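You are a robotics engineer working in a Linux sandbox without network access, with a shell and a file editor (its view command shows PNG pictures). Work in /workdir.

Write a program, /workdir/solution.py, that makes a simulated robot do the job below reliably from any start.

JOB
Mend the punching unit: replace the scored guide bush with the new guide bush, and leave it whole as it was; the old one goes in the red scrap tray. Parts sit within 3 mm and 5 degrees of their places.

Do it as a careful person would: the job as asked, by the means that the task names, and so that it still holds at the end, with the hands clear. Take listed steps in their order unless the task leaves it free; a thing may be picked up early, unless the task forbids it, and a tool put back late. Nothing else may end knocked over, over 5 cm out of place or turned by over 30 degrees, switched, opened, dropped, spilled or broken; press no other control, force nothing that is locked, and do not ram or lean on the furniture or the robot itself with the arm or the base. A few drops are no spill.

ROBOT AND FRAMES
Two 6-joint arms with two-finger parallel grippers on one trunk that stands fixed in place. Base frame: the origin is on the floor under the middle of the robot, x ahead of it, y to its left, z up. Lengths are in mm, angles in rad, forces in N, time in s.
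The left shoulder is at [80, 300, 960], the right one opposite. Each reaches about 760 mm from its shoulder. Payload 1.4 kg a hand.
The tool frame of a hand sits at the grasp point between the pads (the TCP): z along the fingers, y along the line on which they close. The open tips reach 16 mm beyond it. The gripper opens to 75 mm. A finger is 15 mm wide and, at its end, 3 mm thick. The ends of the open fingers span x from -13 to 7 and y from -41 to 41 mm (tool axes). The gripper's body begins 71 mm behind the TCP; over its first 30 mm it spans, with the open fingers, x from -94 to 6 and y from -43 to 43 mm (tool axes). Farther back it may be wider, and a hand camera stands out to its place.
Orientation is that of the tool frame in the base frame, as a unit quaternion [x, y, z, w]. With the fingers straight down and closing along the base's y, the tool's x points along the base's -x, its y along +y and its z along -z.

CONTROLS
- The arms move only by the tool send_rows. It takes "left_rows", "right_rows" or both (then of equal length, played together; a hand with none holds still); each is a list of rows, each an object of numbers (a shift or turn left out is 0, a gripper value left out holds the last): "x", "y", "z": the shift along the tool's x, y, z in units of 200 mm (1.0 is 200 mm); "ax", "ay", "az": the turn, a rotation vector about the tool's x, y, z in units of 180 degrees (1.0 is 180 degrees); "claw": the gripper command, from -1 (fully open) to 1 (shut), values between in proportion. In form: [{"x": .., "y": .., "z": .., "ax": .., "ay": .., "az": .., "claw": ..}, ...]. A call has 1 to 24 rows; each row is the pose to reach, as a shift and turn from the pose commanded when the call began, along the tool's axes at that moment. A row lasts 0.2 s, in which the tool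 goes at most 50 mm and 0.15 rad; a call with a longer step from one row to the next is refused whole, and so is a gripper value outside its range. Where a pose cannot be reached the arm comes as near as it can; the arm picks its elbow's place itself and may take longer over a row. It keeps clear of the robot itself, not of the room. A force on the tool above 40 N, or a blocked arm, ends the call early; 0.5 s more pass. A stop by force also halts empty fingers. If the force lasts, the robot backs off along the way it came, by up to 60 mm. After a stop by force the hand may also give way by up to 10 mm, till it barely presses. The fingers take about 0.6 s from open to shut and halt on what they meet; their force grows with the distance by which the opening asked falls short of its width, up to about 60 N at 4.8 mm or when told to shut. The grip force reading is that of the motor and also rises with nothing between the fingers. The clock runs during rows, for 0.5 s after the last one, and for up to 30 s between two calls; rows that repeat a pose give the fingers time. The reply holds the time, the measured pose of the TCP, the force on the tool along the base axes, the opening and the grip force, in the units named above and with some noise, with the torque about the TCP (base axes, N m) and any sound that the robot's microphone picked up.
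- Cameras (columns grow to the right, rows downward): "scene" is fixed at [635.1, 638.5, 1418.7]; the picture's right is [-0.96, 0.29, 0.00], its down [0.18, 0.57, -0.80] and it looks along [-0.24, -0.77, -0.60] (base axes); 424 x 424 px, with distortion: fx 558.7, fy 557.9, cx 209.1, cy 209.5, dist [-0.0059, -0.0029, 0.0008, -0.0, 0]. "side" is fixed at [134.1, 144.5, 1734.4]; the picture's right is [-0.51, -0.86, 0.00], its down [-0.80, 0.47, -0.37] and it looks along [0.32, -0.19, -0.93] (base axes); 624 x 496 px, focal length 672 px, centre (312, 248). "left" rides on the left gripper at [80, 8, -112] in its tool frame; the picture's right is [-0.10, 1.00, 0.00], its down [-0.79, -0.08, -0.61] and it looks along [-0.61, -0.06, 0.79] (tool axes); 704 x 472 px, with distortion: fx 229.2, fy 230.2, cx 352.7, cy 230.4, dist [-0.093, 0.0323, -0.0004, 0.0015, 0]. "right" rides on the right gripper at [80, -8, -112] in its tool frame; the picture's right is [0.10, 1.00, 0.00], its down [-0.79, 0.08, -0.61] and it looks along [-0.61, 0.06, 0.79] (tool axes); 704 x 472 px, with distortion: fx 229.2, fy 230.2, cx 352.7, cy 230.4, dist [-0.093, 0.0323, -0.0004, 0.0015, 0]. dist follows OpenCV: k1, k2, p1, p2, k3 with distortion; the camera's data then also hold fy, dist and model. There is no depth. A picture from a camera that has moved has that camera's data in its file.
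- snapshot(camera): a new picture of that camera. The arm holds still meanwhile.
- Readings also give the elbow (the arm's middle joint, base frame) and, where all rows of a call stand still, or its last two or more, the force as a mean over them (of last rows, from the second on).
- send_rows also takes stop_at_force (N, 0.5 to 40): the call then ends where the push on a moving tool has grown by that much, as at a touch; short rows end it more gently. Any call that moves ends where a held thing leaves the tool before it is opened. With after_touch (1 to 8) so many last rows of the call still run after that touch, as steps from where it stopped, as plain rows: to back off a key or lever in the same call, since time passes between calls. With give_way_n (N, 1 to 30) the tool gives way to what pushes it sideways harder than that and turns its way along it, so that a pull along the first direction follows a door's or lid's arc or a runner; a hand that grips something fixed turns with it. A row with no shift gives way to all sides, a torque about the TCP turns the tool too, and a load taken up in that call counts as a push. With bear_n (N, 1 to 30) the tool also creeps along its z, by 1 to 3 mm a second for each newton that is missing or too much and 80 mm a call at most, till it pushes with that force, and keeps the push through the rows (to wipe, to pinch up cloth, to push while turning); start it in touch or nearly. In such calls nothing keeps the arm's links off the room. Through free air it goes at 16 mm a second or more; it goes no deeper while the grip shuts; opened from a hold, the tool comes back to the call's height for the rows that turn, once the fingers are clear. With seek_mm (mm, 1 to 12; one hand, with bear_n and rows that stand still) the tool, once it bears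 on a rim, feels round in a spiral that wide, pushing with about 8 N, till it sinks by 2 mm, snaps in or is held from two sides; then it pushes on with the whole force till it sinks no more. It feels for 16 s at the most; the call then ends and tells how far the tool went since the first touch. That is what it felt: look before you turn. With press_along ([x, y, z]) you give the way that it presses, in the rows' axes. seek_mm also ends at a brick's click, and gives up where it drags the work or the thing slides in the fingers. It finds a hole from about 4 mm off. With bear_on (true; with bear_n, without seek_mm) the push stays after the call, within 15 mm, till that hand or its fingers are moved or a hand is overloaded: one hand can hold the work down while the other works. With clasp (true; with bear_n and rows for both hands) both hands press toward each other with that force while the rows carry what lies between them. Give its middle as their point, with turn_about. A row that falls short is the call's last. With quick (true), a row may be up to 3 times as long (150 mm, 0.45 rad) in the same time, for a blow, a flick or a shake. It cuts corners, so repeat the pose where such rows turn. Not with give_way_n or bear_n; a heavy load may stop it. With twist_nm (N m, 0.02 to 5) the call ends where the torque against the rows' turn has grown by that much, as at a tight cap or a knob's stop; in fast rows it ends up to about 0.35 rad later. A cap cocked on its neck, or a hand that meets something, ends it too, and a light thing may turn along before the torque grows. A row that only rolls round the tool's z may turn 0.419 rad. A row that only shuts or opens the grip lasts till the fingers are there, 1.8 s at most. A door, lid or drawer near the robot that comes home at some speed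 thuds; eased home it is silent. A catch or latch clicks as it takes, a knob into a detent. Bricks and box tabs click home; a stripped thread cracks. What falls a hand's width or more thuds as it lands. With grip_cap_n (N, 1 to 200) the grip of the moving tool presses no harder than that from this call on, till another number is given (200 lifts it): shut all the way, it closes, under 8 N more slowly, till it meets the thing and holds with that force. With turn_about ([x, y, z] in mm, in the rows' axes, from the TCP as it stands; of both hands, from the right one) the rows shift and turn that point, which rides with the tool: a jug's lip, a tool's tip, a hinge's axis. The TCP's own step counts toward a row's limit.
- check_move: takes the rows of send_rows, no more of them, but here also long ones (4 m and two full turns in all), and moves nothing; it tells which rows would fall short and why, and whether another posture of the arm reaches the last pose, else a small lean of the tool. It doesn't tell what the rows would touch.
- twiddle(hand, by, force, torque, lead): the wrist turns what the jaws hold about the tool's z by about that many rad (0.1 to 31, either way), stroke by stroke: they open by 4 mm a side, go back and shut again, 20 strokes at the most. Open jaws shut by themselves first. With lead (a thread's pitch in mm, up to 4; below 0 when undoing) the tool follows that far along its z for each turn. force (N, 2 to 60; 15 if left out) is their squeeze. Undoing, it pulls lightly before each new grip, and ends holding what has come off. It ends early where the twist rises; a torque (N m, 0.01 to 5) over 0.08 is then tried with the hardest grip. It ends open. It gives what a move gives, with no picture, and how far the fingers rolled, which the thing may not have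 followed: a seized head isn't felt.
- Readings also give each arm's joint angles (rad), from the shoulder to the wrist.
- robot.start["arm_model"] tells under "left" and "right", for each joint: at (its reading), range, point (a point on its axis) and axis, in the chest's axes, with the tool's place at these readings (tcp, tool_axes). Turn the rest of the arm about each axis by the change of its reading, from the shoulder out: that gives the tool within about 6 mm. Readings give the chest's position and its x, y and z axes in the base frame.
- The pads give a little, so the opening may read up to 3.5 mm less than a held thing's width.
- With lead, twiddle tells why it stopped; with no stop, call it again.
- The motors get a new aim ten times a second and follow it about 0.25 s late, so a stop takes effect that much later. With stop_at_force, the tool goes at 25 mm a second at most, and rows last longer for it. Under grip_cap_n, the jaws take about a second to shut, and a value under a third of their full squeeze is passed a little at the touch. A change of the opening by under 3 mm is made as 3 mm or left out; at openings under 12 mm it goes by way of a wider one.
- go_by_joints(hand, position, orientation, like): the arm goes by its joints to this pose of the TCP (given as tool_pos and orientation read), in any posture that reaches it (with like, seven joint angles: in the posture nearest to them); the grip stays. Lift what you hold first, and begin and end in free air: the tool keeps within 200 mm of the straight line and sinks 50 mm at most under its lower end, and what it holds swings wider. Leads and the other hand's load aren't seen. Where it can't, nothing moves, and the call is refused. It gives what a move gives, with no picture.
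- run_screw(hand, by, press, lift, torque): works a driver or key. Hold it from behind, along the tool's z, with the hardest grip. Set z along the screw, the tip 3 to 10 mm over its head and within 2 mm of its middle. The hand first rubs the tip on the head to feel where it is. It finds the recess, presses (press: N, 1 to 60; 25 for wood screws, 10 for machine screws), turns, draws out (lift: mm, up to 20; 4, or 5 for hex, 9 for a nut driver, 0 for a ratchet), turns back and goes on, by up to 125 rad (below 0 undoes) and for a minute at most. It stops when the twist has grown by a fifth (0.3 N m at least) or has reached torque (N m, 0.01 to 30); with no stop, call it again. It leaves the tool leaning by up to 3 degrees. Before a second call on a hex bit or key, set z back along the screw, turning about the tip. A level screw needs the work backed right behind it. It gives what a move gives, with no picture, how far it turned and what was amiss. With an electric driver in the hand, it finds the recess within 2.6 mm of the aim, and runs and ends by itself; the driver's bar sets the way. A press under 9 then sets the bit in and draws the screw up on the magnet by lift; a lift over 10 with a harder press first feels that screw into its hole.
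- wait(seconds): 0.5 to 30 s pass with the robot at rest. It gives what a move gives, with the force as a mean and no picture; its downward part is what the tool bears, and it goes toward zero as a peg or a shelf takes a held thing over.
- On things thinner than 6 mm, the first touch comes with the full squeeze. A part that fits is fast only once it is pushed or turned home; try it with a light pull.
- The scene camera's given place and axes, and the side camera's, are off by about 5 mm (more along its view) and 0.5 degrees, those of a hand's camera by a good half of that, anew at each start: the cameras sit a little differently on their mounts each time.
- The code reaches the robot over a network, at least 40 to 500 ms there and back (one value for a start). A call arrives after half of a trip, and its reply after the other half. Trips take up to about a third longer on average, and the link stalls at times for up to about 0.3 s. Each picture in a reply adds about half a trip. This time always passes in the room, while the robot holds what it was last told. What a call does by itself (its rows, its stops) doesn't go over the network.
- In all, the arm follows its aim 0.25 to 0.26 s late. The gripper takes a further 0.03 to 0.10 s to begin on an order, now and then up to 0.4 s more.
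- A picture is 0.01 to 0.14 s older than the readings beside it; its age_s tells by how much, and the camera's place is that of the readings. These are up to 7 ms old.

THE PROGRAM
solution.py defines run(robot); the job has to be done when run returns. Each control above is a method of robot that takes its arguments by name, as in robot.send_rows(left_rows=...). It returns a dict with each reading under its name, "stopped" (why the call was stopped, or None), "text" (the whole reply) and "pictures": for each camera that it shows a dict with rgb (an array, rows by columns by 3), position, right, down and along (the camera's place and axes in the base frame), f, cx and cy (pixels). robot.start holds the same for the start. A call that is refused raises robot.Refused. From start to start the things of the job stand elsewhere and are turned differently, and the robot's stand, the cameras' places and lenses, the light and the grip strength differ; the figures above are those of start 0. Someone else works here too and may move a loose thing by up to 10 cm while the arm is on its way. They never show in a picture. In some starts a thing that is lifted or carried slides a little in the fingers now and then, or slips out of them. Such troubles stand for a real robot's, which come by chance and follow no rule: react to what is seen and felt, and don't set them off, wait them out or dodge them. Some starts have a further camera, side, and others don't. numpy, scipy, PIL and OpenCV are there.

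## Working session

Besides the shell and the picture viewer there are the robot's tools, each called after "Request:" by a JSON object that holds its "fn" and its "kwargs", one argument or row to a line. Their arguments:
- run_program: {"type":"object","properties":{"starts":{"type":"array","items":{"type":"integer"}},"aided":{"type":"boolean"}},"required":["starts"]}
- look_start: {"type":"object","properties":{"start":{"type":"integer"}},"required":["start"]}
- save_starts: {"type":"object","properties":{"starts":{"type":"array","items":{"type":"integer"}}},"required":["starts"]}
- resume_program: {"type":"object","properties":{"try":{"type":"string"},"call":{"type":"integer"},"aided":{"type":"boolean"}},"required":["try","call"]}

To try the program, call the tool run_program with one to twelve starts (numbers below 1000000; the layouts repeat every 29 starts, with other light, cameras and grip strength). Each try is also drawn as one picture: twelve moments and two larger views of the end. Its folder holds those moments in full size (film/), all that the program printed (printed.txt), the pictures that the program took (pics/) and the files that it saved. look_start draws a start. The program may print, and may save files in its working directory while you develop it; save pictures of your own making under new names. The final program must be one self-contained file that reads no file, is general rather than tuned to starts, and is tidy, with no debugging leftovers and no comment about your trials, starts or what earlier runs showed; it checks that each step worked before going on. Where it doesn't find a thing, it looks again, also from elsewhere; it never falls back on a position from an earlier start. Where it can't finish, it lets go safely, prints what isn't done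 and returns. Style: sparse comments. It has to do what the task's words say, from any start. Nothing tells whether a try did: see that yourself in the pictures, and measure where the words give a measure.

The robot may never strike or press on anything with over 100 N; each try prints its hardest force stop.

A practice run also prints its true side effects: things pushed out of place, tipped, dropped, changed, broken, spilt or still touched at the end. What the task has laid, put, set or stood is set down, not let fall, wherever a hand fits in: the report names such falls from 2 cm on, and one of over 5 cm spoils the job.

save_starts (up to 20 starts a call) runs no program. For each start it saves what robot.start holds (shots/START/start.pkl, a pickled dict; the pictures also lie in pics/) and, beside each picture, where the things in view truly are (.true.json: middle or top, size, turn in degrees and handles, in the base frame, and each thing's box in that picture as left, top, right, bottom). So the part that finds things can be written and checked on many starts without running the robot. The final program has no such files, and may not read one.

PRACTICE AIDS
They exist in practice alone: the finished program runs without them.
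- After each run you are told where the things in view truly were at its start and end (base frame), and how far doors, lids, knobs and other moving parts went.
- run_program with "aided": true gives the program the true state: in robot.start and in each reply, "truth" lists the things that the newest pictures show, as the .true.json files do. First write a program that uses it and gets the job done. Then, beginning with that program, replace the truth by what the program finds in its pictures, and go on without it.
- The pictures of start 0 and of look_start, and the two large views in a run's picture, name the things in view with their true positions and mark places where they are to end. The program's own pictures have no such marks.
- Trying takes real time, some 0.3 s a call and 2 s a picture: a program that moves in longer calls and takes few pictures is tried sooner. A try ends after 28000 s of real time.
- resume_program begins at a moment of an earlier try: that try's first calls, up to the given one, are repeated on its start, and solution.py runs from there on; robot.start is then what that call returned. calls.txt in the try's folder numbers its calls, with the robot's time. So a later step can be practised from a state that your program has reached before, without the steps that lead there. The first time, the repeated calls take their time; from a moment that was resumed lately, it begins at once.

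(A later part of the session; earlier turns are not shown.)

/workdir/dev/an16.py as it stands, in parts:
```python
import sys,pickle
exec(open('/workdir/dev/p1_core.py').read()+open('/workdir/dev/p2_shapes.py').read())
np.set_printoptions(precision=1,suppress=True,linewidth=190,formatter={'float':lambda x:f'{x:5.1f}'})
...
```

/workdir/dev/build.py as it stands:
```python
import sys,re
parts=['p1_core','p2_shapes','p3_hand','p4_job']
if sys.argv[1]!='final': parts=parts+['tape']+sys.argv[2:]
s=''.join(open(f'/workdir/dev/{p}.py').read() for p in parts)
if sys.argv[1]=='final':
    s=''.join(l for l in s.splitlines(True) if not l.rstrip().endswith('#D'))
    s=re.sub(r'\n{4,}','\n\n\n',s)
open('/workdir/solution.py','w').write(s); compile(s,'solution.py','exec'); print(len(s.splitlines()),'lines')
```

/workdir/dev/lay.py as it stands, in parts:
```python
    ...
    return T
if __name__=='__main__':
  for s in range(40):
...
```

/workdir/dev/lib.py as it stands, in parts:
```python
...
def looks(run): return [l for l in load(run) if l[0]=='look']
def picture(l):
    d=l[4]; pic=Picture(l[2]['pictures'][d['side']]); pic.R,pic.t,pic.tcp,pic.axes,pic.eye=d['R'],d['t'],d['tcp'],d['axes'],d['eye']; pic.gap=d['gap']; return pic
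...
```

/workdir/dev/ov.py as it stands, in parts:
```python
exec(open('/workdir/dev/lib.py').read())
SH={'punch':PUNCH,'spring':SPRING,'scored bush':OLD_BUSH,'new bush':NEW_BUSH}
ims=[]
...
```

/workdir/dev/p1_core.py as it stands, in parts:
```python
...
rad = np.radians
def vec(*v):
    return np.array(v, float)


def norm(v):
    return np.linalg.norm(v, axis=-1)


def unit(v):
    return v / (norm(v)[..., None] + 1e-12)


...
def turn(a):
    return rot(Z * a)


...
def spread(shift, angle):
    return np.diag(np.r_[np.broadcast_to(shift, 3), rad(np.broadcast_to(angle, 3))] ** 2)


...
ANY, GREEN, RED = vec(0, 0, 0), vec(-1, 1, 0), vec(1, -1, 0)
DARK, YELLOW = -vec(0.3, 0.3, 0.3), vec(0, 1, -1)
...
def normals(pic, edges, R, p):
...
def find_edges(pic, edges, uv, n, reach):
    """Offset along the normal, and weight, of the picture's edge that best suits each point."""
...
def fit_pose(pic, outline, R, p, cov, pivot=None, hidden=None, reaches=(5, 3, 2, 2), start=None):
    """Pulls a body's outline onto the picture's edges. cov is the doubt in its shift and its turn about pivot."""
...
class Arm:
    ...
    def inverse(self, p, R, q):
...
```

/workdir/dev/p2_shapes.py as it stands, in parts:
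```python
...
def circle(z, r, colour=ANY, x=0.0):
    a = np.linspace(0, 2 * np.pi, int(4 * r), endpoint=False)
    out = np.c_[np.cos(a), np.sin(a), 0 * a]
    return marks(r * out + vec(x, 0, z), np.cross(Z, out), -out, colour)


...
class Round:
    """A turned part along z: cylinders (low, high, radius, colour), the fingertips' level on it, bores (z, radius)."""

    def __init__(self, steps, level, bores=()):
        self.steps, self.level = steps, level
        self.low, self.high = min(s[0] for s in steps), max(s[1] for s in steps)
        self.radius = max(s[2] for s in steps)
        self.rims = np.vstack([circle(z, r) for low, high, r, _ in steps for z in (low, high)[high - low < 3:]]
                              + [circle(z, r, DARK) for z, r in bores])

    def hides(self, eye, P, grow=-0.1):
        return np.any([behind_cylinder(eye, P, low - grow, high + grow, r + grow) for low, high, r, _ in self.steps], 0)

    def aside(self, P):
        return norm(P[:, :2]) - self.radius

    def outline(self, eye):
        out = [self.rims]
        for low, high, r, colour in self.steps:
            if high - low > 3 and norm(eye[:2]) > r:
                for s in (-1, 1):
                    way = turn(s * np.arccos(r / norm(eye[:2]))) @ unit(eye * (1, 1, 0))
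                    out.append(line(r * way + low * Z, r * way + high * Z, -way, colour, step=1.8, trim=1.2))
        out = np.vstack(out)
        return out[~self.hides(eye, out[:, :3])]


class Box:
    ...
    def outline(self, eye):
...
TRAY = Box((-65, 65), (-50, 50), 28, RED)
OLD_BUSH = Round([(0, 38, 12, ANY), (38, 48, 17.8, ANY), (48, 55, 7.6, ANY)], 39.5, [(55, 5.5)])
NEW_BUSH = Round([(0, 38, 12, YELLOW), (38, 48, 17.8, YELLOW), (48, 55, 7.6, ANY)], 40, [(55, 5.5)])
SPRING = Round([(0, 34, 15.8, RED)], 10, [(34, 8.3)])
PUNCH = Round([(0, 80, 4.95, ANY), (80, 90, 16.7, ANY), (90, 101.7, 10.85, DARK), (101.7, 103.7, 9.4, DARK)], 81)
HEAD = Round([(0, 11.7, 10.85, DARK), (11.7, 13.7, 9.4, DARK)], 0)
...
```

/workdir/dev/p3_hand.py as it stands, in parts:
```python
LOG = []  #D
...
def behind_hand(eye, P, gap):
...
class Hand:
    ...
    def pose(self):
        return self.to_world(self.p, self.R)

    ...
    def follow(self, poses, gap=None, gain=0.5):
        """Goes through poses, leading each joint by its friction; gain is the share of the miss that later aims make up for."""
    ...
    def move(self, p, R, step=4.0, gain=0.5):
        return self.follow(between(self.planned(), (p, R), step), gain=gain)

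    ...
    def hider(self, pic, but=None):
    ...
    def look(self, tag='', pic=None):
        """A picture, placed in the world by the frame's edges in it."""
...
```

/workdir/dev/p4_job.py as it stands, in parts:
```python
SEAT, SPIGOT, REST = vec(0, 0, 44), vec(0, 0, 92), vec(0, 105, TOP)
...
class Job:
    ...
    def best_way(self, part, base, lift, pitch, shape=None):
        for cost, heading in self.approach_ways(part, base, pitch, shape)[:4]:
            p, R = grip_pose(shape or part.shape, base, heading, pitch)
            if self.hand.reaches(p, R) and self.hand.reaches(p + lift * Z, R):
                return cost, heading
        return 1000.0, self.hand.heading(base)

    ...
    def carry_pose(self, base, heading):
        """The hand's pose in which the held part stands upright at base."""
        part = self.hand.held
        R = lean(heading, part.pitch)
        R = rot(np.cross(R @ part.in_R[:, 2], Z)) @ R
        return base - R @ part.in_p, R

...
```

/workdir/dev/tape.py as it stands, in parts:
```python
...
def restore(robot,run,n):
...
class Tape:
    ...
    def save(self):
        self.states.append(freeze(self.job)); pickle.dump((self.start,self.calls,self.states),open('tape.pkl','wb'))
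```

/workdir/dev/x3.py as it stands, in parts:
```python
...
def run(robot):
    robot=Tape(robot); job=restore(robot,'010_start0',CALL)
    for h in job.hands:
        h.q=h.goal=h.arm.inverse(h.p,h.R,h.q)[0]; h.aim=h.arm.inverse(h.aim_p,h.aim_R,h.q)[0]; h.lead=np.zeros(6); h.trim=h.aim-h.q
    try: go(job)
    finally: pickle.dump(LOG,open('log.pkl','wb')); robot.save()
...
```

View /tmp/v.png

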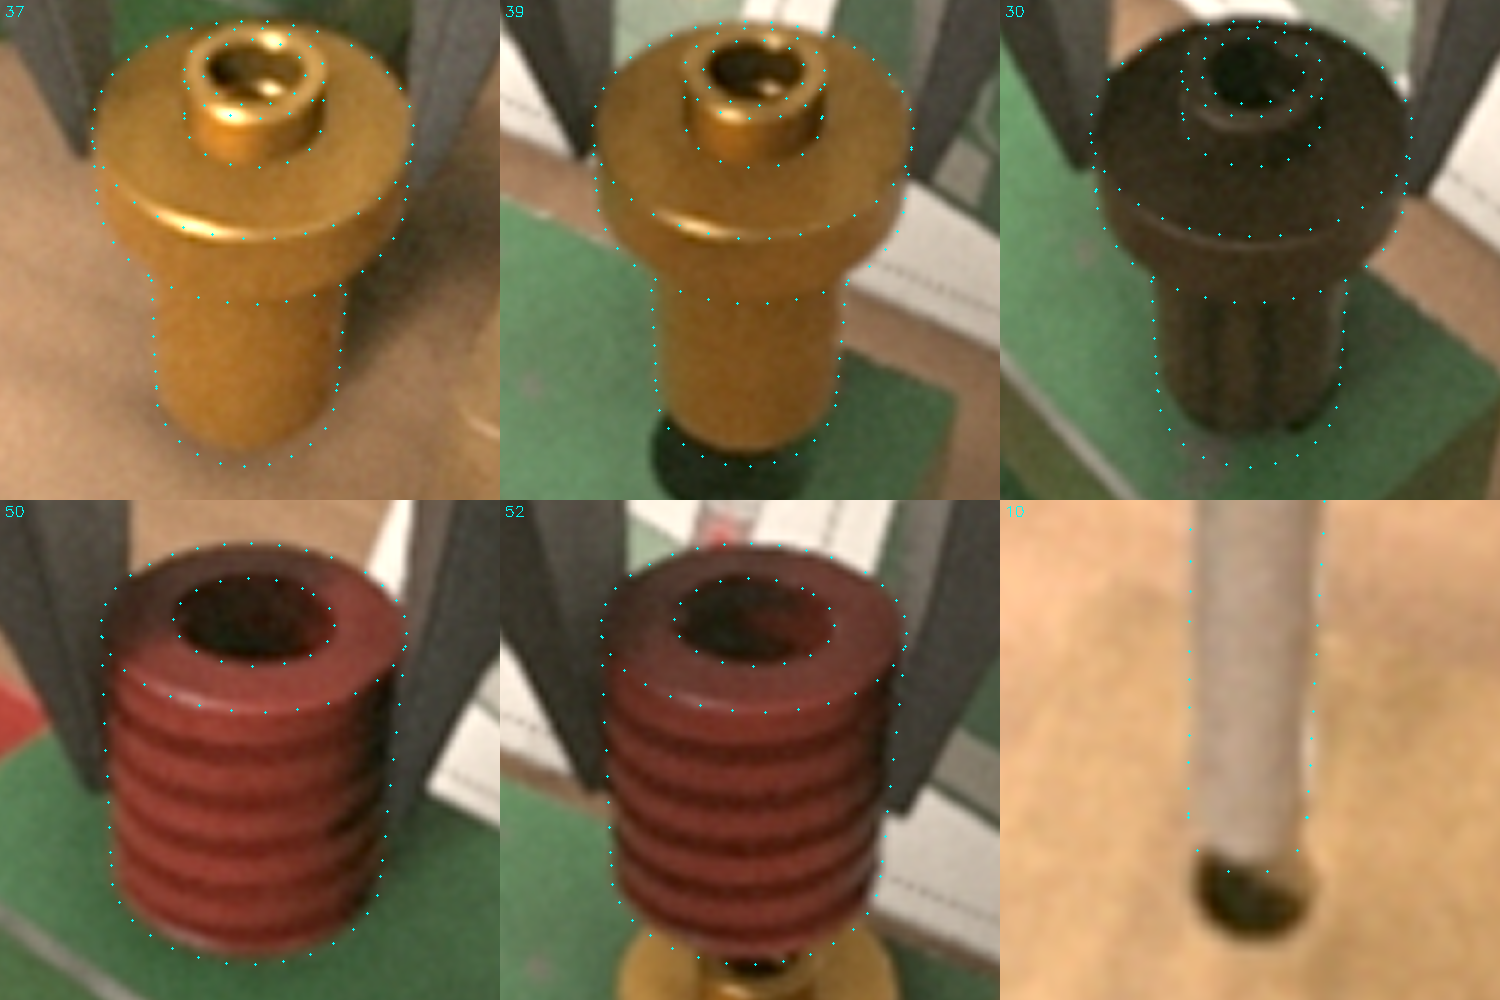

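```bash
cd /workdir && cat > dev/cal.py <<'E'
exec(open('/workdir/dev/lib.py').read())
np.set_printoptions(precision=2)
def classes(e,eye):
    r=norm(e[:,:2]); side=np.abs(e[:,5])>.5; c=(e[:,:2]@unit(eye[:2]))/r
    return np.array([f"side r{a:.1f}" if s else f"rim z{z:.1f} r{a:.1f} "+('near' if k>.6 else 'far' if k<-.6 else 'lat') for s,a,z,k in zip(side,r,e[:,2],c)])
def report(shape,name,items,cov):
    acc={}
    for run,i in items:
        l=looks(run)[i]; pic=picture(l); R,p=l[4]['things'][name]
        hid=lambda P: behind_hand(pic.eye,(P-pic.tcp)@pic.axes,pic.gap)
        fit=fit_pose(pic,shape.outline,R,p,cov,None,hid,(4,3,2,2))
        print(run,i,round(fit.share,2),fit.p,fit.p-p,np.degrees(fit.x[3:]))
        eye=fit.R.T@(pic.t-fit.p); e=shape.outline(eye); P,uv,n=normals(pic,e,fit.R,fit.p); ok=~hid(P)
        off,w=find_edges(pic,e,uv,n,4); mm=off*((P-pic.t)@pic.R[:,2])/230
        for c,o,ww in zip(classes(e,eye)[ok],mm[ok],w[ok]): acc.setdefault(c,[]).append((o,ww))
    for c in sorted(acc):
        a=np.array(acc[c]); g=a[:,1]>.3
        print(f'  {c:24s} n{len(a):4d} seen {g.mean():.2f}',np.percentile(a[g,0],[25,50,75]) if g.any() else '')
if __name__=='__main__':
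    up=spread((4,4,.05),.02)
    report(NEW_BUSH,'new bush',[('010_start0',i) for i in (33,34,35,36,37)],up)
    report(NEW_BUSH,'new bush',[('010_start0',i) for i in (38,39,40,41,42)],spread((4,4,.05),.02))
    report(SPRING,'spring',[('010_start0',i) for i in (46,47,48,49,50,51,52,53)],up)
E
python3 dev/cal.py
```

```text
010_start0 33 0.78 [-68.18 -36.02  -0.01] [-1.24 -0.2  -0.01] [0. 0. 0.]
010_start0 34 0.71 [-68.52 -36.21  -0.01] [-0.39 -0.2  -0.01] [0. 0. 0.]
010_start0 35 0.76 [-68.35 -36.15  -0.02] [ 0.07  0.02 -0.02] [ 0. -0.  0.]
010_start0 36 0.69 [-68.54 -36.2   -0.02] [-0.29 -0.1  -0.02] [ 0. -0.  0.]
010_start0 37 0.69 [-68.39 -35.97  -0.01] [-0.07  0.13 -0.01] [0. 0. 0.]
  rim z0.0 r12.0 lat       n  51 seen 1.00 [0.65 0.82 1.14]
  rim z0.0 r12.0 near      n  73 seen 0.99 [1.59 1.97 2.24]
  rim z38.0 r17.8 lat      n  66 seen 1.00 [0.27 0.5  0.73]
  rim z38.0 r17.8 near     n 105 seen 0.69 [0.55 0.68 0.74]
  rim z48.0 r17.8 far      n 105 seen 1.00 [0.02 0.11 0.53]
  rim z48.0 r17.8 lat      n 128 seen 1.00 [0.11 0.24 0.39]
  rim z48.0 r17.8 near     n 105 seen 0.99 [-0.12 -0.08  0.05]
  rim z48.0 r7.6 lat       n  36 seen 1.00 [-0.27  0.03  1.68]
  rim z48.0 r7.6 near      n  43 seen 0.95 [0.24 0.33 0.72]
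  rim z55.0 r5.5 far       n  33 seen 1.00 [0.12 0.29 0.45]
  rim z55.0 r5.5 lat       n  44 seen 1.00 [-0.04  0.05  0.25]
  rim z55.0 r5.5 near      n  33 seen 1.00 [-0.37  0.06  0.12]
  rim z55.0 r7.6 far       n  43 seen 1.00 [0.43 1.58 1.94]
  rim z55.0 r7.6 lat       n  64 seen 1.00 [0.43 1.83 2.08]
  rim z55.0 r7.6 near      n  43 seen 1.00 [-0.07  1.14  1.66]
  side r12.0               n 118 seen 1.00 [-0.05  0.07  0.22]
  side r17.8               n  42 seen 1.00 [0.29 0.53 0.98]
  side r7.6                n  30 seen 1.00 [0.55 1.1  1.67]
010_start0 38 0.69 [-76.3  -39.38  24.99] [-0.08  0.12 -0.01] [ 0. -0. -0.]
010_start0 39 0.68 [ -2.22  -3.07 101.26] [ 0.36  0.3  -0.01] [ 0. -0. -0.]
010_start0 40 0.73 [-2.88  1.16 89.14] [ 0.25  0.27 -0.  ] [ 0.  0. -0.]
010_start0 41 0.64 [ 1.43  0.07 94.23] [ 0.52  0.3  -0.01] [ 0. -0.  0.]
010_start0 42 0.66 [ 1.13  0.45 93.28] [ 0.32  0.17 -0.01] [ 0. -0. -0.]
  rim z0.0 r12.0 lat       n  50 seen 1.00 [0.61 1.04 1.37]
  rim z0.0 r12.0 near      n  70 seen 1.00 [1.68 1.8  1.92]
  rim z38.0 r17.8 lat      n  59 seen 1.00 [0.05 0.18 0.26]
  rim z38.0 r17.8 near     n 105 seen 0.81 [0.23 0.41 0.57]
  rim z48.0 r17.8 far      n 105 seen 1.00 [-0.03  0.05  0.15]
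  rim z48.0 r17.8 lat      n  58 seen 0.98 [-1.75 -0.07  0.22]
  rim z48.0 r17.8 near     n 105 seen 0.94 [-0.47 -0.38 -0.11]
  rim z48.0 r7.6 lat       n  35 seen 1.00 [-0.42 -0.29 -0.08]
  rim z48.0 r7.6 near      n  45 seen 1.00 [-0.04  0.28  0.59]
  rim z55.0 r5.5 far       n  30 seen 1.00 [0.05 0.21 0.44]
  rim z55.0 r5.5 lat       n  50 seen 1.00 [-0.05 -0.    0.07]
  rim z55.0 r5.5 near      n  30 seen 1.00 [-0.46 -0.16  1.24]
  rim z55.0 r7.6 far       n  45 seen 1.00 [-0.95  1.31  1.49]
  rim z55.0 r7.6 lat       n  60 seen 1.00 [0.4  1.91 2.05]
  rim z55.0 r7.6 near      n  45 seen 1.00 [-0.06  0.55  1.18]
  side r12.0               n 130 seen 0.92 [-0.48 -0.18  0.15]
  side r17.8               n  10 seen 0.90 [-0.5   0.31  1.51]
  side r7.6                n  30 seen 1.00 [-0.33  0.59  1.21]
010_start0 46 0.87 [ -0.76 100.48  81.99] [-2.3  -1.63 -0.01] [ 0. -0.  0.]
010_start0 47 0.81 [ -1.01 100.18  81.99] [-0.04 -0.16 -0.01] [ 0. -0.  0.]
010_start0 48 0.79 [ -1.01 100.1   81.99] [ 0.14  0.04 -0.01] [ 0. -0. -0.]
010_start0 49 0.8 [ -0.83 100.55  81.98] [ 0.33  0.55 -0.02] [ 0. -0.  0.]
010_start0 50 0.83 [ -0.6  100.68  81.99] [ 0.58  0.35 -0.01] [ 0. -0.  0.]
010_start0 51 0.81 [ -1.23 100.62 108.78] [ 0.39  0.68 -0.01] [ 0. -0.  0.]
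010_start0 52 0.8 [ -2.37   1.4  115.12] [ 0.39  0.47 -0.01] [ 0. -0. -0.]
010_start0 53 0.83 [  0.59  -0.98 109.94] [ 0.14  0.35 -0.  ] [ 0. -0. -0.]
  rim z0.0 r15.8 lat       n  96 seen 1.00 [0.12 0.28 0.42]
  rim z0.0 r15.8 near      n 152 seen 1.00 [0.45 0.63 0.86]
  rim z34.0 r15.8 far      n 145 seen 1.00 [-0.09 -0.03  0.03]
  rim z34.0 r15.8 lat      n 131 seen 0.99 [-0.24  0.02  0.09]
  rim z34.0 r15.8 near     n 152 seen 1.00 [-0.5  -0.38 -0.21]
  rim z34.0 r8.3 far       n  80 seen 1.00 [-0.35 -0.06  0.26]
  rim z34.0 r8.3 lat       n 112 seen 1.00 [-0.32 -0.16  0.02]
  rim z34.0 r8.3 near      n  72 seen 1.00 [-0.33 -0.24 -0.14]
  side r15.8               n 172 seen 0.91 [0.07 0.26 0.52]
```

```bash
cd /workdir && python3 - <<'E'
s=open('dev/p2_shapes.py').read()
s=s.replace('''    """A turned part along z: cylinders (low, high, radius, colour), the fingertips' level on it, bores (z, radius)."""''','''    """A turned part along z: cylinders (low, high, radius, colour or None), the fingertips' level on it, bores (z, radius)."""''')
s=s.replace('''        self.rims = np.vstack([circle(z, r) for low, high, r, _ in steps for z in (low, high)[high - low < 3:]]
''','''        self.drawn = [step for step in steps if step[3] is not None]
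        self.rims = np.vstack([circle(z, r) for low, high, r, _ in self.drawn for z in (low, high)[high - low < 3:]]
''')
s=s.replace("        for low, high, r, colour in self.steps:\n            if high","        for low, high, r, colour in self.drawn:\n            if high")
s=s.replace("OLD_BUSH = Round([(0, 38, 12, ANY), (38, 48, 17.8, ANY), (48, 55, 7.6, ANY)], 39.5, [(55, 5.5)])","OLD_BUSH = Round([(3, 38.7, 12, ANY), (38.7, 48, 17.7, ANY), (48, 55, 7.6, None)], 39.5, [(55, 5.5)])")
s=s.replace("NEW_BUSH = Round([(0, 38, 12, YELLOW), (38, 48, 17.8, YELLOW), (48, 55, 7.6, ANY)], 40, [(55, 5.5)])","NEW_BUSH = Round([(3, 38.7, 12, YELLOW), (38.7, 48, 17.7, YELLOW), (48, 55, 7.6, None)], 39.5, [(55, 5.5)])")
s=s.replace("SPRING = Round([(0, 34, 15.8, RED)], 10, [(34, 8.3)])","SPRING = Round([(1.2, 34, 15.75, RED)], 10, [(34, 8.4)])")
open('dev/p2_shapes.py','w').write(s)
E
cat > /tmp/t.py <<'E'
exec(open('/workdir/dev/cal.py').read().split("if __name__")[0])
c=spread((2,2,.2),(1.5,1.5,.01))
report(NEW_BUSH,'new bush',[('010_start0',i) for i in (36,37,38,39,40,41,42)]+[('015_start0',i) for i in (0,1,3,5)],c)
report(SPRING,'spring',[('010_start0',i) for i in (20,21,50,51,52,53)],c)
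report(PUNCH,'punch',[('010_start0',i) for i in (7,8,9,10,11,12)]+[('014_start0',i) for i in (0,1,2,4,6)],c)
E
python3 /tmp/t.py
```

```text
010_start0 36 0.9 [-67.61 -35.81  -0.25] [ 0.65  0.29 -0.25] [ 0.28 -0.85  0.  ]
010_start0 37 0.88 [-67.69 -35.75  -0.12] [ 0.62  0.35 -0.12] [ 0.14 -0.76  0.  ]
010_start0 38 0.93 [-76.   -39.16  24.94] [ 0.21  0.35 -0.06] [ 0.21 -0.35 -0.  ]
010_start0 39 0.82 [ -1.79  -2.84 101.29] [0.79 0.52 0.02] [ 0.45 -0.92 -0.  ]
010_start0 40 0.89 [-2.36  1.54 89.12] [ 0.78  0.65 -0.02] [ 0.6  -0.78 -0.  ]
010_start0 41 0.82 [ 1.69  0.34 94.24] [0.79 0.58 0.01] [ 0.51 -0.84  0.  ]
010_start0 42 0.81 [ 1.69  0.81 93.26] [ 0.88  0.54 -0.03] [ 0.43 -1.03 -0.  ]
015_start0 0 0.86 [ 1.19 -0.67 93.22] [2.4  1.1  0.08] [ 0.45 -1.13  0.  ]
015_start0 1 0.88 [ 2.86  3.42 91.93] [2.43 1.3  0.09] [ 0.65 -1.15  0.  ]
015_start0 3 0.93 [ 0.15  2.8  85.06] [2.42 1.2  0.05] [ 0.55 -1.08  0.  ]
015_start0 5 0.89 [ 2.02  1.69 87.04] [2.3  1.43 0.07] [ 0.83 -0.98  0.  ]
  rim z3.0 r12.0 lat       n 110 seen 1.00 [0.06 0.19 0.31]
  rim z3.0 r12.0 near      n 156 seen 1.00 [-0.11  0.01  0.1 ]
  rim z38.7 r17.7 lat      n 111 seen 1.00 [-0.06  0.    0.07]
  rim z38.7 r17.7 near     n 230 seen 0.86 [0.03 0.11 0.24]
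  rim z48.0 r17.7 far      n 230 seen 1.00 [-0.06  0.01  0.11]
  rim z48.0 r17.7 lat      n 141 seen 1.00 [-0.57  0.02  0.26]
  rim z48.0 r17.7 near     n 230 seen 0.95 [-0.14 -0.09 -0.04]
  rim z55.0 r5.5 far       n  67 seen 1.00 [-0.15  0.03  0.38]
  rim z55.0 r5.5 lat       n 108 seen 1.00 [-0.17  0.07  0.25]
  rim z55.0 r5.5 near      n  67 seen 1.00 [-0.16  0.17  1.26]
  side r12.0               n 242 seen 0.93 [-0.35 -0.18  0.09]
  side r17.7               n  22 seen 0.95 [0.16 0.46 1.49]
010_start0 20 0.93 [ -2.39  -0.49 108.32] [-0.74 -0.19  0.03] [-0.04 -1.1   0.  ]
010_start0 21 0.95 [ -2.17 100.18 104.37] [-0.59 -0.17 -0.01] [ 0.13 -1.14  0.  ]
010_start0 50 0.97 [ -0.73 100.35  82.15] [0.45 0.02 0.15] [ 0.14 -0.91  0.  ]
010_start0 51 0.93 [ -1.5  100.12 109.  ] [0.12 0.18 0.2 ] [ 0.14 -0.8   0.  ]
010_start0 52 0.91 [ -2.31   1.29 115.23] [0.44 0.36 0.1 ] [ 0.18 -1.01 -0.  ]
010_start0 53 0.93 [  0.88  -0.96 110.04] [0.44 0.36 0.1 ] [ 0.19 -0.99 -0.  ]
  rim z1.2 r15.7 lat       n  16 seen 1.00 [-0.18 -0.11 -0.03]
  rim z1.2 r15.7 near      n  34 seen 1.00 [-0.18 -0.1   0.3 ]
  rim z1.2 r15.8 lat       n  58 seen 1.00 [-0.14 -0.05  0.03]
  rim z1.2 r15.8 near      n  78 seen 1.00 [-0.09  0.02  1.03]
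  rim z34.0 r15.7 far      n  14 seen 1.00 [-0.07 -0.04  0.01]
  rim z34.0 r15.7 lat      n  14 seen 1.00 [-0.07  0.04  0.15]
  rim z34.0 r15.7 near     n  34 seen 1.00 [-0.11 -0.06  0.  ]
  rim z34.0 r15.8 far      n  98 seen 1.00 [-0.07 -0.03  0.02]
  rim z34.0 r15.8 lat      n  29 seen 1.00 [-0.06  0.06  0.22]
  rim z34.0 r15.8 near     n  78 seen 1.00 [-0.1  -0.07 -0.02]
  rim z34.0 r8.4 far       n  60 seen 1.00 [-0.51 -0.38  0.05]
  rim z34.0 r8.4 lat       n  84 seen 1.00 [-0.13 -0.01  0.09]
  rim z34.0 r8.4 near      n  54 seen 1.00 [0.05 0.11 0.15]
  side r15.7               n  39 seen 0.92 [-0.02  0.13  1.52]
010_start0 7 0.71 [ 0.42 -0.64 46.06] [ 0.42 -0.64  0.06] [-0.47 -0.19 -0.  ]
010_start0 8 0.77 [-3.44 -2.25 92.24] [-1.23 -0.78  0.17] [-0.5   0.71  0.  ]
010_start0 9 0.88 [ -2.46  -2.37 146.89] [1.11 0.42 0.08] [ 0.2  -0.54 -0.  ]
010_start0 10 0.9 [  9.54 -92.35  48.37] [1.04 0.43 0.06] [ 0.22 -0.51 -0.  ]
010_start0 11 0.87 [ 15.34 -92.64  37.94] [1.26 0.4  0.08] [ 0.2  -0.62  0.  ]
010_start0 12 0.9 [ 13.2  -91.8   40.09] [1.29 0.43 0.1 ] [ 0.22 -0.65  0.  ]
014_start0 0 0.89 [  0.16  -2.17 138.98] [1.26 0.57 0.07] [ 0.26 -0.61  0.  ]
014_start0 1 0.89 [  0.25  -0.2  129.01] [1.37 0.43 0.11] [ 0.17 -0.69 -0.  ]
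014_start0 2 0.81 [ -1.99   1.64 105.08] [-1.06 -0.51  0.12] [-0.33  0.66 -0.  ]
014_start0 4 0.84 [ -0.75   2.21 103.95] [1.17 0.03 0.03] [ 0.17 -0.55  0.  ]
014_start0 6 0.87 [  0.13  -1.49 106.36] [ 1.49  0.25 -0.  ] [ 0.21 -0.78  0.  ]
  rim z0.0 r5.0 lat        n  66 seen 0.77 [-1.52 -0.2   0.19]
  rim z0.0 r5.0 near       n  55 seen 0.98 [-0.06  0.27  0.43]
  rim z101.7 r10.8 lat     n 176 seen 1.00 [-0.44 -0.13 -0.01]
  rim z101.7 r10.8 near    n 143 seen 0.99 [-0.15 -0.01  0.26]
  rim z101.7 r10.9 lat     n  11 seen 1.00 [-1.6  -0.81 -0.67]
  rim z103.7 r9.4 far      n 121 seen 1.00 [-0.1  -0.01  0.04]
  rim z103.7 r9.4 lat      n 165 seen 1.00 [-1.71 -0.43 -0.08]
  rim z103.7 r9.4 near     n 121 seen 0.96 [-0.1   0.03  0.14]
  rim z80.0 r16.7 lat      n  66 seen 0.98 [-0.43 -0.32 -0.14]
  rim z80.0 r16.7 near     n 209 seen 0.89 [-0.23 -0.14 -0.03]
  rim z90.0 r10.8 lat      n  88 seen 1.00 [-0.32 -0.22 -0.15]
  rim z90.0 r10.8 near     n 143 seen 1.00 [-0.11 -0.02  0.07]
  rim z90.0 r10.9 lat      n  11 seen 1.00 [0.05 0.1  0.14]
  rim z90.0 r16.7 far      n  22 seen 1.00 [0.02 0.21 0.26]
  rim z90.0 r16.7 lat      n  99 seen 1.00 [-0.38  0.15  0.38]
  rim z90.0 r16.7 near     n 209 seen 0.96 [0.11 0.21 0.3 ]
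  side r10.8               n 132 seen 1.00 [-0.37 -0.22 -0.15]
  side r4.9                n 776 seen 0.92 [-0.12  0.01  0.16]
```

```bash
cd /workdir && sed -i 's/PUNCH = Round(\[(0, 80, 4.95, ANY), (80, 90, 16.7, ANY), (90, 101.7, 10.85, DARK)/PUNCH = Round([(0.8, 80, 4.95, ANY), (80, 90, 16.8, ANY), (90, 101.7, 11, DARK)/' dev/p2_shapes.py && cat > dev/x4.py <<'E'
CALL,MOUTH=134,82


def run(robot):
    robot=Tape(robot); job=restore(robot,'010_start0',CALL)
    for h in job.hands:
        h.q=h.goal=h.arm.inverse(h.p,h.R,h.q)[0]; h.aim=h.arm.inverse(h.aim_p,h.aim_R,h.q)[0]; h.lead=np.zeros(6); h.trim=h.aim-h.q
    try: go(job)
    finally: pickle.dump(LOG,open('log.pkl','wb')); robot.save()
def go(job):
    hand=job.hand; part=hand.held
    h=job.best_way(part,SEAT if MOUTH==82 else SPIGOT,30,part.pitch)[1]; T=turn(h)
    def foot(): p,R=hand.pose(); return T.T@(p+R@part.in_p)-MOUTH*Z
    def to(off,z,gain=.5,tw=0): hand.move(*job.carry_pose(T@vec(*off,z+MOUTH),h+rad(tw)),gain=gain)
    def refit():
        pic=hand.look('w'); f=fit_pose(pic,part.shape.outline,part.R,part.p,spread((2,2,.1),(.5,.5,.01)),None,hand.hider(pic,part))
        part.in_p=pic.axes.T@(f.p-pic.tcp)
    off=(0,0)
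    to(off,20); to(off,15); refit(); to(off,12)
    for k in range(12):
        off=turn(k*2.4)[:2,0]*(1.5 if k<6 else 2.5)
        to(off,8,.25); to(off,6); refit(); to(off,4); to(off,2); to(off,0,0); to(off,-2,0); to(off,-8,0)
        txt=[foot()]
        for j in range(4):
            poses=[job.carry_pose(T@vec(0,0,MOUTH-9),h+rad(a)) for a in (5,10,5,0,-5,-10,-5,0)]
            hand.follow(poses,gain=0); txt.append(foot())
            if txt[-1][2]<-5: break
        LOG.append(('tw',' '.join('(%.1f %.1f %.1f)'%tuple(t) for t in txt)))
        hand.follow([job.carry_pose(T@vec(0,0,MOUTH+z),h+rad(a)) for z,a in ((-4,5),(0,0),(3,-5),(6,0),(9,5),(12,0))],gain=.25)
E
python3 dev/build.py dev x4
```

```text
1107 lines
```

Request:
{"fn": "resume_program", "kwargs": {
  "try": "010_start0",
  "call": 134,
  "aided": true
}}

```text
start 0: the program ran to its end; ended at 480 s after 154 calls; force stops 0; side effects: pu bush is still touched; picture: runs/017_start0/film.png
truly, at the start (base frame, mm): guide bush middle [415.0, -159.0, 767.0], turned -17.0 degrees; stripper spring middle [483.0, -122.0, 849.0], turned -90.0 degrees; spring collar middle [483.0, -122.0, 871.0], turned -90.0 degrees; headed punch middle [483.0, -122.0, 838.0], turned -90.0 degrees; scored guide bush middle [483.0, -122.0, 811.0], turned -90.0 degrees; red scrap tray top [473.0, 100.0, 744.0], turned -90.0 degrees; blue plug gauge middle [425.0, 297.0, 773.0], turned -90.0 degrees; green plug gauge middle [449.0, 253.0, 773.0], turned -90.0 degrees; white plug gauge middle [473.0, 297.0, 773.0], turned -90.0 degrees; tool block middle [463.0, -215.0, 755.0], turned -90.0 degrees; red plug gauge middle [497.0, 253.0, 773.0], turned -90.0 degrees; gauge block middle [473.0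, 275.0, 751.0], turned -90.0 degrees; yellow plug gauge middle [521.0, 297.0, 773.0], turned -90.0 degrees; punching unit frame middle [483.0, -66.0, 781.0], turned -90.0 degrees; stamped bracket middle [417.0, 470.0, 751.0], turned -90.0 degrees; scrap tray middle [473.0, 100.0, 754.0], turned -90.0 degrees
truly, at the end (base frame, mm): guide bush middle [477.0, -123.0, 862.0], turned -22.0 degrees; stripper spring middle [483.0, -21.0, 839.0], turned -81.0 degrees; spring collar middle [501.0, -213.0, 775.0], turned -101.0 degrees; headed punch middle [495.0, -213.0, 821.0], turned -100.0 degrees; scored guide bush middle [449.0, 88.0, 771.0], turned -60.0 degrees; red scrap tray top [473.0, 100.0, 744.0], turned -90.0 degrees; punching unit frame middle [483.0, -67.0, 781.0], turned -90.0 degrees; tool block middle [463.0, -215.0, 755.0], turned -90.0 degrees; leaflet middle [678.0, -166.0, 873.0], turned -92.0 degrees; scrap tray middle [473.0, 100.0, 754.0], turned -90.0 degrees; blue plug gauge middle [425.0, 297.0, 773.0], turned -90.0 degrees; green plug gauge middle [449.0, 253.0, 773.0], turned -90.0 degrees; white plug gauge middle [473.0, 297.0, 773.0], turned -90.0 degrees; red plug gauge middle [497.0, 253.0, 773.0], turned -90.0 degrees; gauge block middle [473.0, 275.0, 751.0], turned -90.0 degrees; yellow plug gauge middle [521.0, 297.0, 773.0], turned -90.0 degrees
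```

```bash
cd /workdir && python3 dev/show.py 017_start0 | cut -c1-150 | grep -A0 -E "tw|^(0|5|12) "; sed -i 's/CALL,MOUTH=134,82/CALL,MOUTH=169,99/' dev/x4.py; python3 dev/build.py dev x4
```

```text
0 c3 w 0.95/232 tcp(0.2 -1.1 153.1) g34.6 part(-0.1 -1.3 96.2) tilt(0.1 0.1) err(-2.0 -1.8 -0.3) T0 
--
   tw (2.4 0.8 -2.8) (3.2 0.9 -2.5) (3.1 0.7 -2.8) (2.7 0.8 -2.8) (3.1 0.9 -2.8)
--
   tw (3.1 -0.1 -2.8) (5.4 -1.3 -3.2) (6.2 -1.9 -5.7)
--
   tw (3.7 -1.8 -3.7) (4.2 0.8 -6.3)
--
   tw (2.6 2.0 -2.6) (5.0 1.0 -2.3) (5.5 -0.8 -4.6) (5.4 -0.0 -4.6) (5.4 1.0 -4.3)
5 c54 w 0.95/229 tcp(-4.6 -0.7 143.7) g34.3 part(-3.3 0.7 86.8) tilt(0.1 0.0) err(2.8 1.3 -0.7) T9 
   tw (1.0 -0.0 -1.7) (4.9 -0.8 -3.5) (5.4 0.7 -4.7) (6.7 0.1 -5.2)
--
   tw (0.3 -1.7 -1.1) (2.1 0.3 -1.1) (2.5 1.3 -1.0) (3.1 1.3 -1.9) (4.9 2.0 -2.0)
--
   tw (1.0 3.0 -2.2) (5.1 1.3 -2.7) (6.2 0.0 -2.8) (6.3 -1.5 -4.8) (6.9 -0.0 -5.2)
--
   tw (-2.2 -2.5 -1.0) (4.5 0.7 -1.5) (4.7 -0.8 -1.7) (4.5 0.2 -2.9) (6.4 1.2 -2.8)
--
   tw (4.1 0.4 -3.0) (5.8 -0.5 -2.1) (4.8 -2.4 -2.1) (3.8 -1.2 -1.5) (4.9 -1.3 -1.8)
--
   tw (-1.7 1.3 -2.1) (6.6 0.1 -2.9) (7.7 -0.1 -3.1) (7.9 0.0 -3.4) (8.0 0.2 -3.0)
--
   tw (2.5 -2.6 -1.0) (3.4 -0.8 -0.9) (4.0 -0.3 -0.9) (4.5 1.7 -2.5) (5.6 0.6 -2.5)
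12 c144 w 0.95/230 tcp(-4.3 -2.4 144.9) g34.3 part(-1.1 -0.1 87.9) tilt(0.2 -0.0) err(5.0 2.4 -1.6) T10 
   tw (1.4 3.1 -1.8) (5.1 0.5 -2.5) (6.0 1.3 -2.3) (6.2 -0.4 -2.3) (5.1 0.1 -2.4)
1107 lines
```

Request:
{"fn": "resume_program", "kwargs": {
  "try": "010_start0",
  "call": 169,
  "aided": true
}}

```text
start 0: the program ran to its end; ended at 535 s after 151 calls; force stops 0; side effects: pu spring is still touched; picture: runs/018_start0/film.png
truly, at the start (base frame, mm): guide bush middle [415.0, -159.0, 767.0], turned -17.0 degrees; stripper spring middle [483.0, -122.0, 849.0], turned -90.0 degrees; spring collar middle [483.0, -122.0, 871.0], turned -90.0 degrees; headed punch middle [483.0, -122.0, 838.0], turned -90.0 degrees; scored guide bush middle [483.0, -122.0, 811.0], turned -90.0 degrees; red scrap tray top [473.0, 100.0, 744.0], turned -90.0 degrees; blue plug gauge middle [425.0, 297.0, 773.0], turned -90.0 degrees; green plug gauge middle [449.0, 253.0, 773.0], turned -90.0 degrees; white plug gauge middle [473.0, 297.0, 773.0], turned -90.0 degrees; tool block middle [463.0, -215.0, 755.0], turned -90.0 degrees; red plug gauge middle [497.0, 253.0, 773.0], turned -90.0 degrees; gauge block middle [473.0, 275.0, 751.0], turned -90.0 degrees; yellow plug gauge middle [521.0, 297.0, 773.0], turned -90.0 degrees; punching unit frame middle [483.0, -66.0, 781.0], turned -90.0 degrees; stamped bracket middle [417.0, 470.0, 751.0], turned -90.0 degrees; scrap tray middle [473.0, 100.0, 754.0], turned -90.0 degrees
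truly, at the end (base frame, mm): guide bush middle [484.0, -121.0, 824.0], turned -44.0 degrees; stripper spring middle [485.0, -120.0, 862.0], turned -85.0 degrees; spring collar middle [501.0, -213.0, 775.0], turned -101.0 degrees; headed punch middle [495.0, -213.0, 821.0], turned -100.0 degrees; scored guide bush middle [449.0, 88.0, 771.0], turned -60.0 degrees; red scrap tray top [473.0, 100.0, 744.0], turned -90.0 degrees; punching unit frame middle [483.0, -66.0, 781.0], turned -90.0 degrees; tool block middle [463.0, -215.0, 755.0], turned -90.0 degrees; leaflet middle [678.0, -166.0, 873.0], turned -92.0 degrees; scrap tray middle [473.0, 100.0, 754.0], turned -90.0 degrees; blue plug gauge middle [425.0, 297.0, 773.0], turned -90.0 degrees; green plug gauge middle [449.0, 253.0, 773.0], turned -90.0 degrees; white plug gauge middle [473.0, 297.0, 773.0], turned -90.0 degrees; red plug gauge middle [497.0, 253.0, 773.0], turned -90.0 degrees; gauge block middle [473.0, 275.0, 751.0], turned -90.0 degrees; yellow plug gauge middle [521.0, 297.0, 773.0], turned -90.0 degrees
```

```bash
cd /workdir && python3 dev/show.py 018_start0 | cut -c1-150 | grep -A0 -E "tw|^(0|5|12) "
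```

```text
0 c3 w 0.98/259 tcp(-1.2 -1.2 143.6) g30.4 part(2.1 -0.0 115.8) tilt(-0.5 -0.1) err(-1.1 0.5 0.8) T1 
--
   tw (1.7 -0.1 0.5) (3.4 -1.4 0.8) (5.5 -1.5 0.6) (6.0 -0.6 0.9) (6.3 -1.0 0.9)
--
   tw (0.2 0.4 -0.9) (5.9 -0.6 -0.1) (7.2 -1.1 -0.3) (7.3 -1.3 -0.3) (7.7 -0.9 -0.4)
--
   tw (2.4 -2.1 0.5) (4.5 -0.9 0.6) (6.3 -1.0 0.7) (7.3 -1.4 0.1) (7.6 -1.3 0.4)
--
   tw (1.0 -0.0 0.1) (3.4 -1.2 0.1) (4.8 -0.5 0.1) (4.9 -1.1 0.1) (5.3 -0.2 0.2)
5 c59 w 0.98/252 tcp(-4.5 0.3 131.6) g30.4 part(-2.4 1.4 103.5) tilt(0.2 0.1) err(-1.3 -0.1 0.5) T2 
   tw (-1.2 -0.5 -4.6) (0.3 -0.9 -5.0)
--
   tw (-0.7 0.0 -4.4) (0.3 -0.2 -4.5) (0.4 -0.3 -4.3) (0.5 -0.0 -4.6) (0.4 -0.0 -4.6)
--
   tw (-0.7 1.5 -5.1) (0.3 -1.3 -5.3)
--
   tw (-0.6 -0.5 -5.3) (0.7 -0.5 -5.4)
--
   tw (-1.4 -0.3 -2.7) (-1.6 -2.2 -2.4) (-1.3 -0.9 -2.0) (-1.3 -1.4 -2.3) (-1.3 -1.7 -2.7)
--
   tw (-2.0 0.7 -3.9) (-1.0 -1.5 -3.3) (-1.3 -1.2 -3.5) (-1.3 -2.0 -3.9) (-1.3 -1.9 -3.7)
--
   tw (-1.2 -1.2 -3.2) (-1.1 -0.8 -3.9) (-1.0 -0.2 -3.8) (-1.4 -0.9 -4.2) (-1.3 -1.0 -4.2)
12 c141 w 0.97/252 tcp(-1.7 -0.2 130.5) g30.0 part(-1.3 -0.3 102.1) tilt(0.3 0.0) err(-3.2 -0.8 2.1) T3 
   tw (-0.8 1.2 -3.8) (-1.3 0.7 -4.1) (-1.0 -1.6 -3.7) (-1.2 -1.5 -3.7) (-1.3 -1.7 -3.9)
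```

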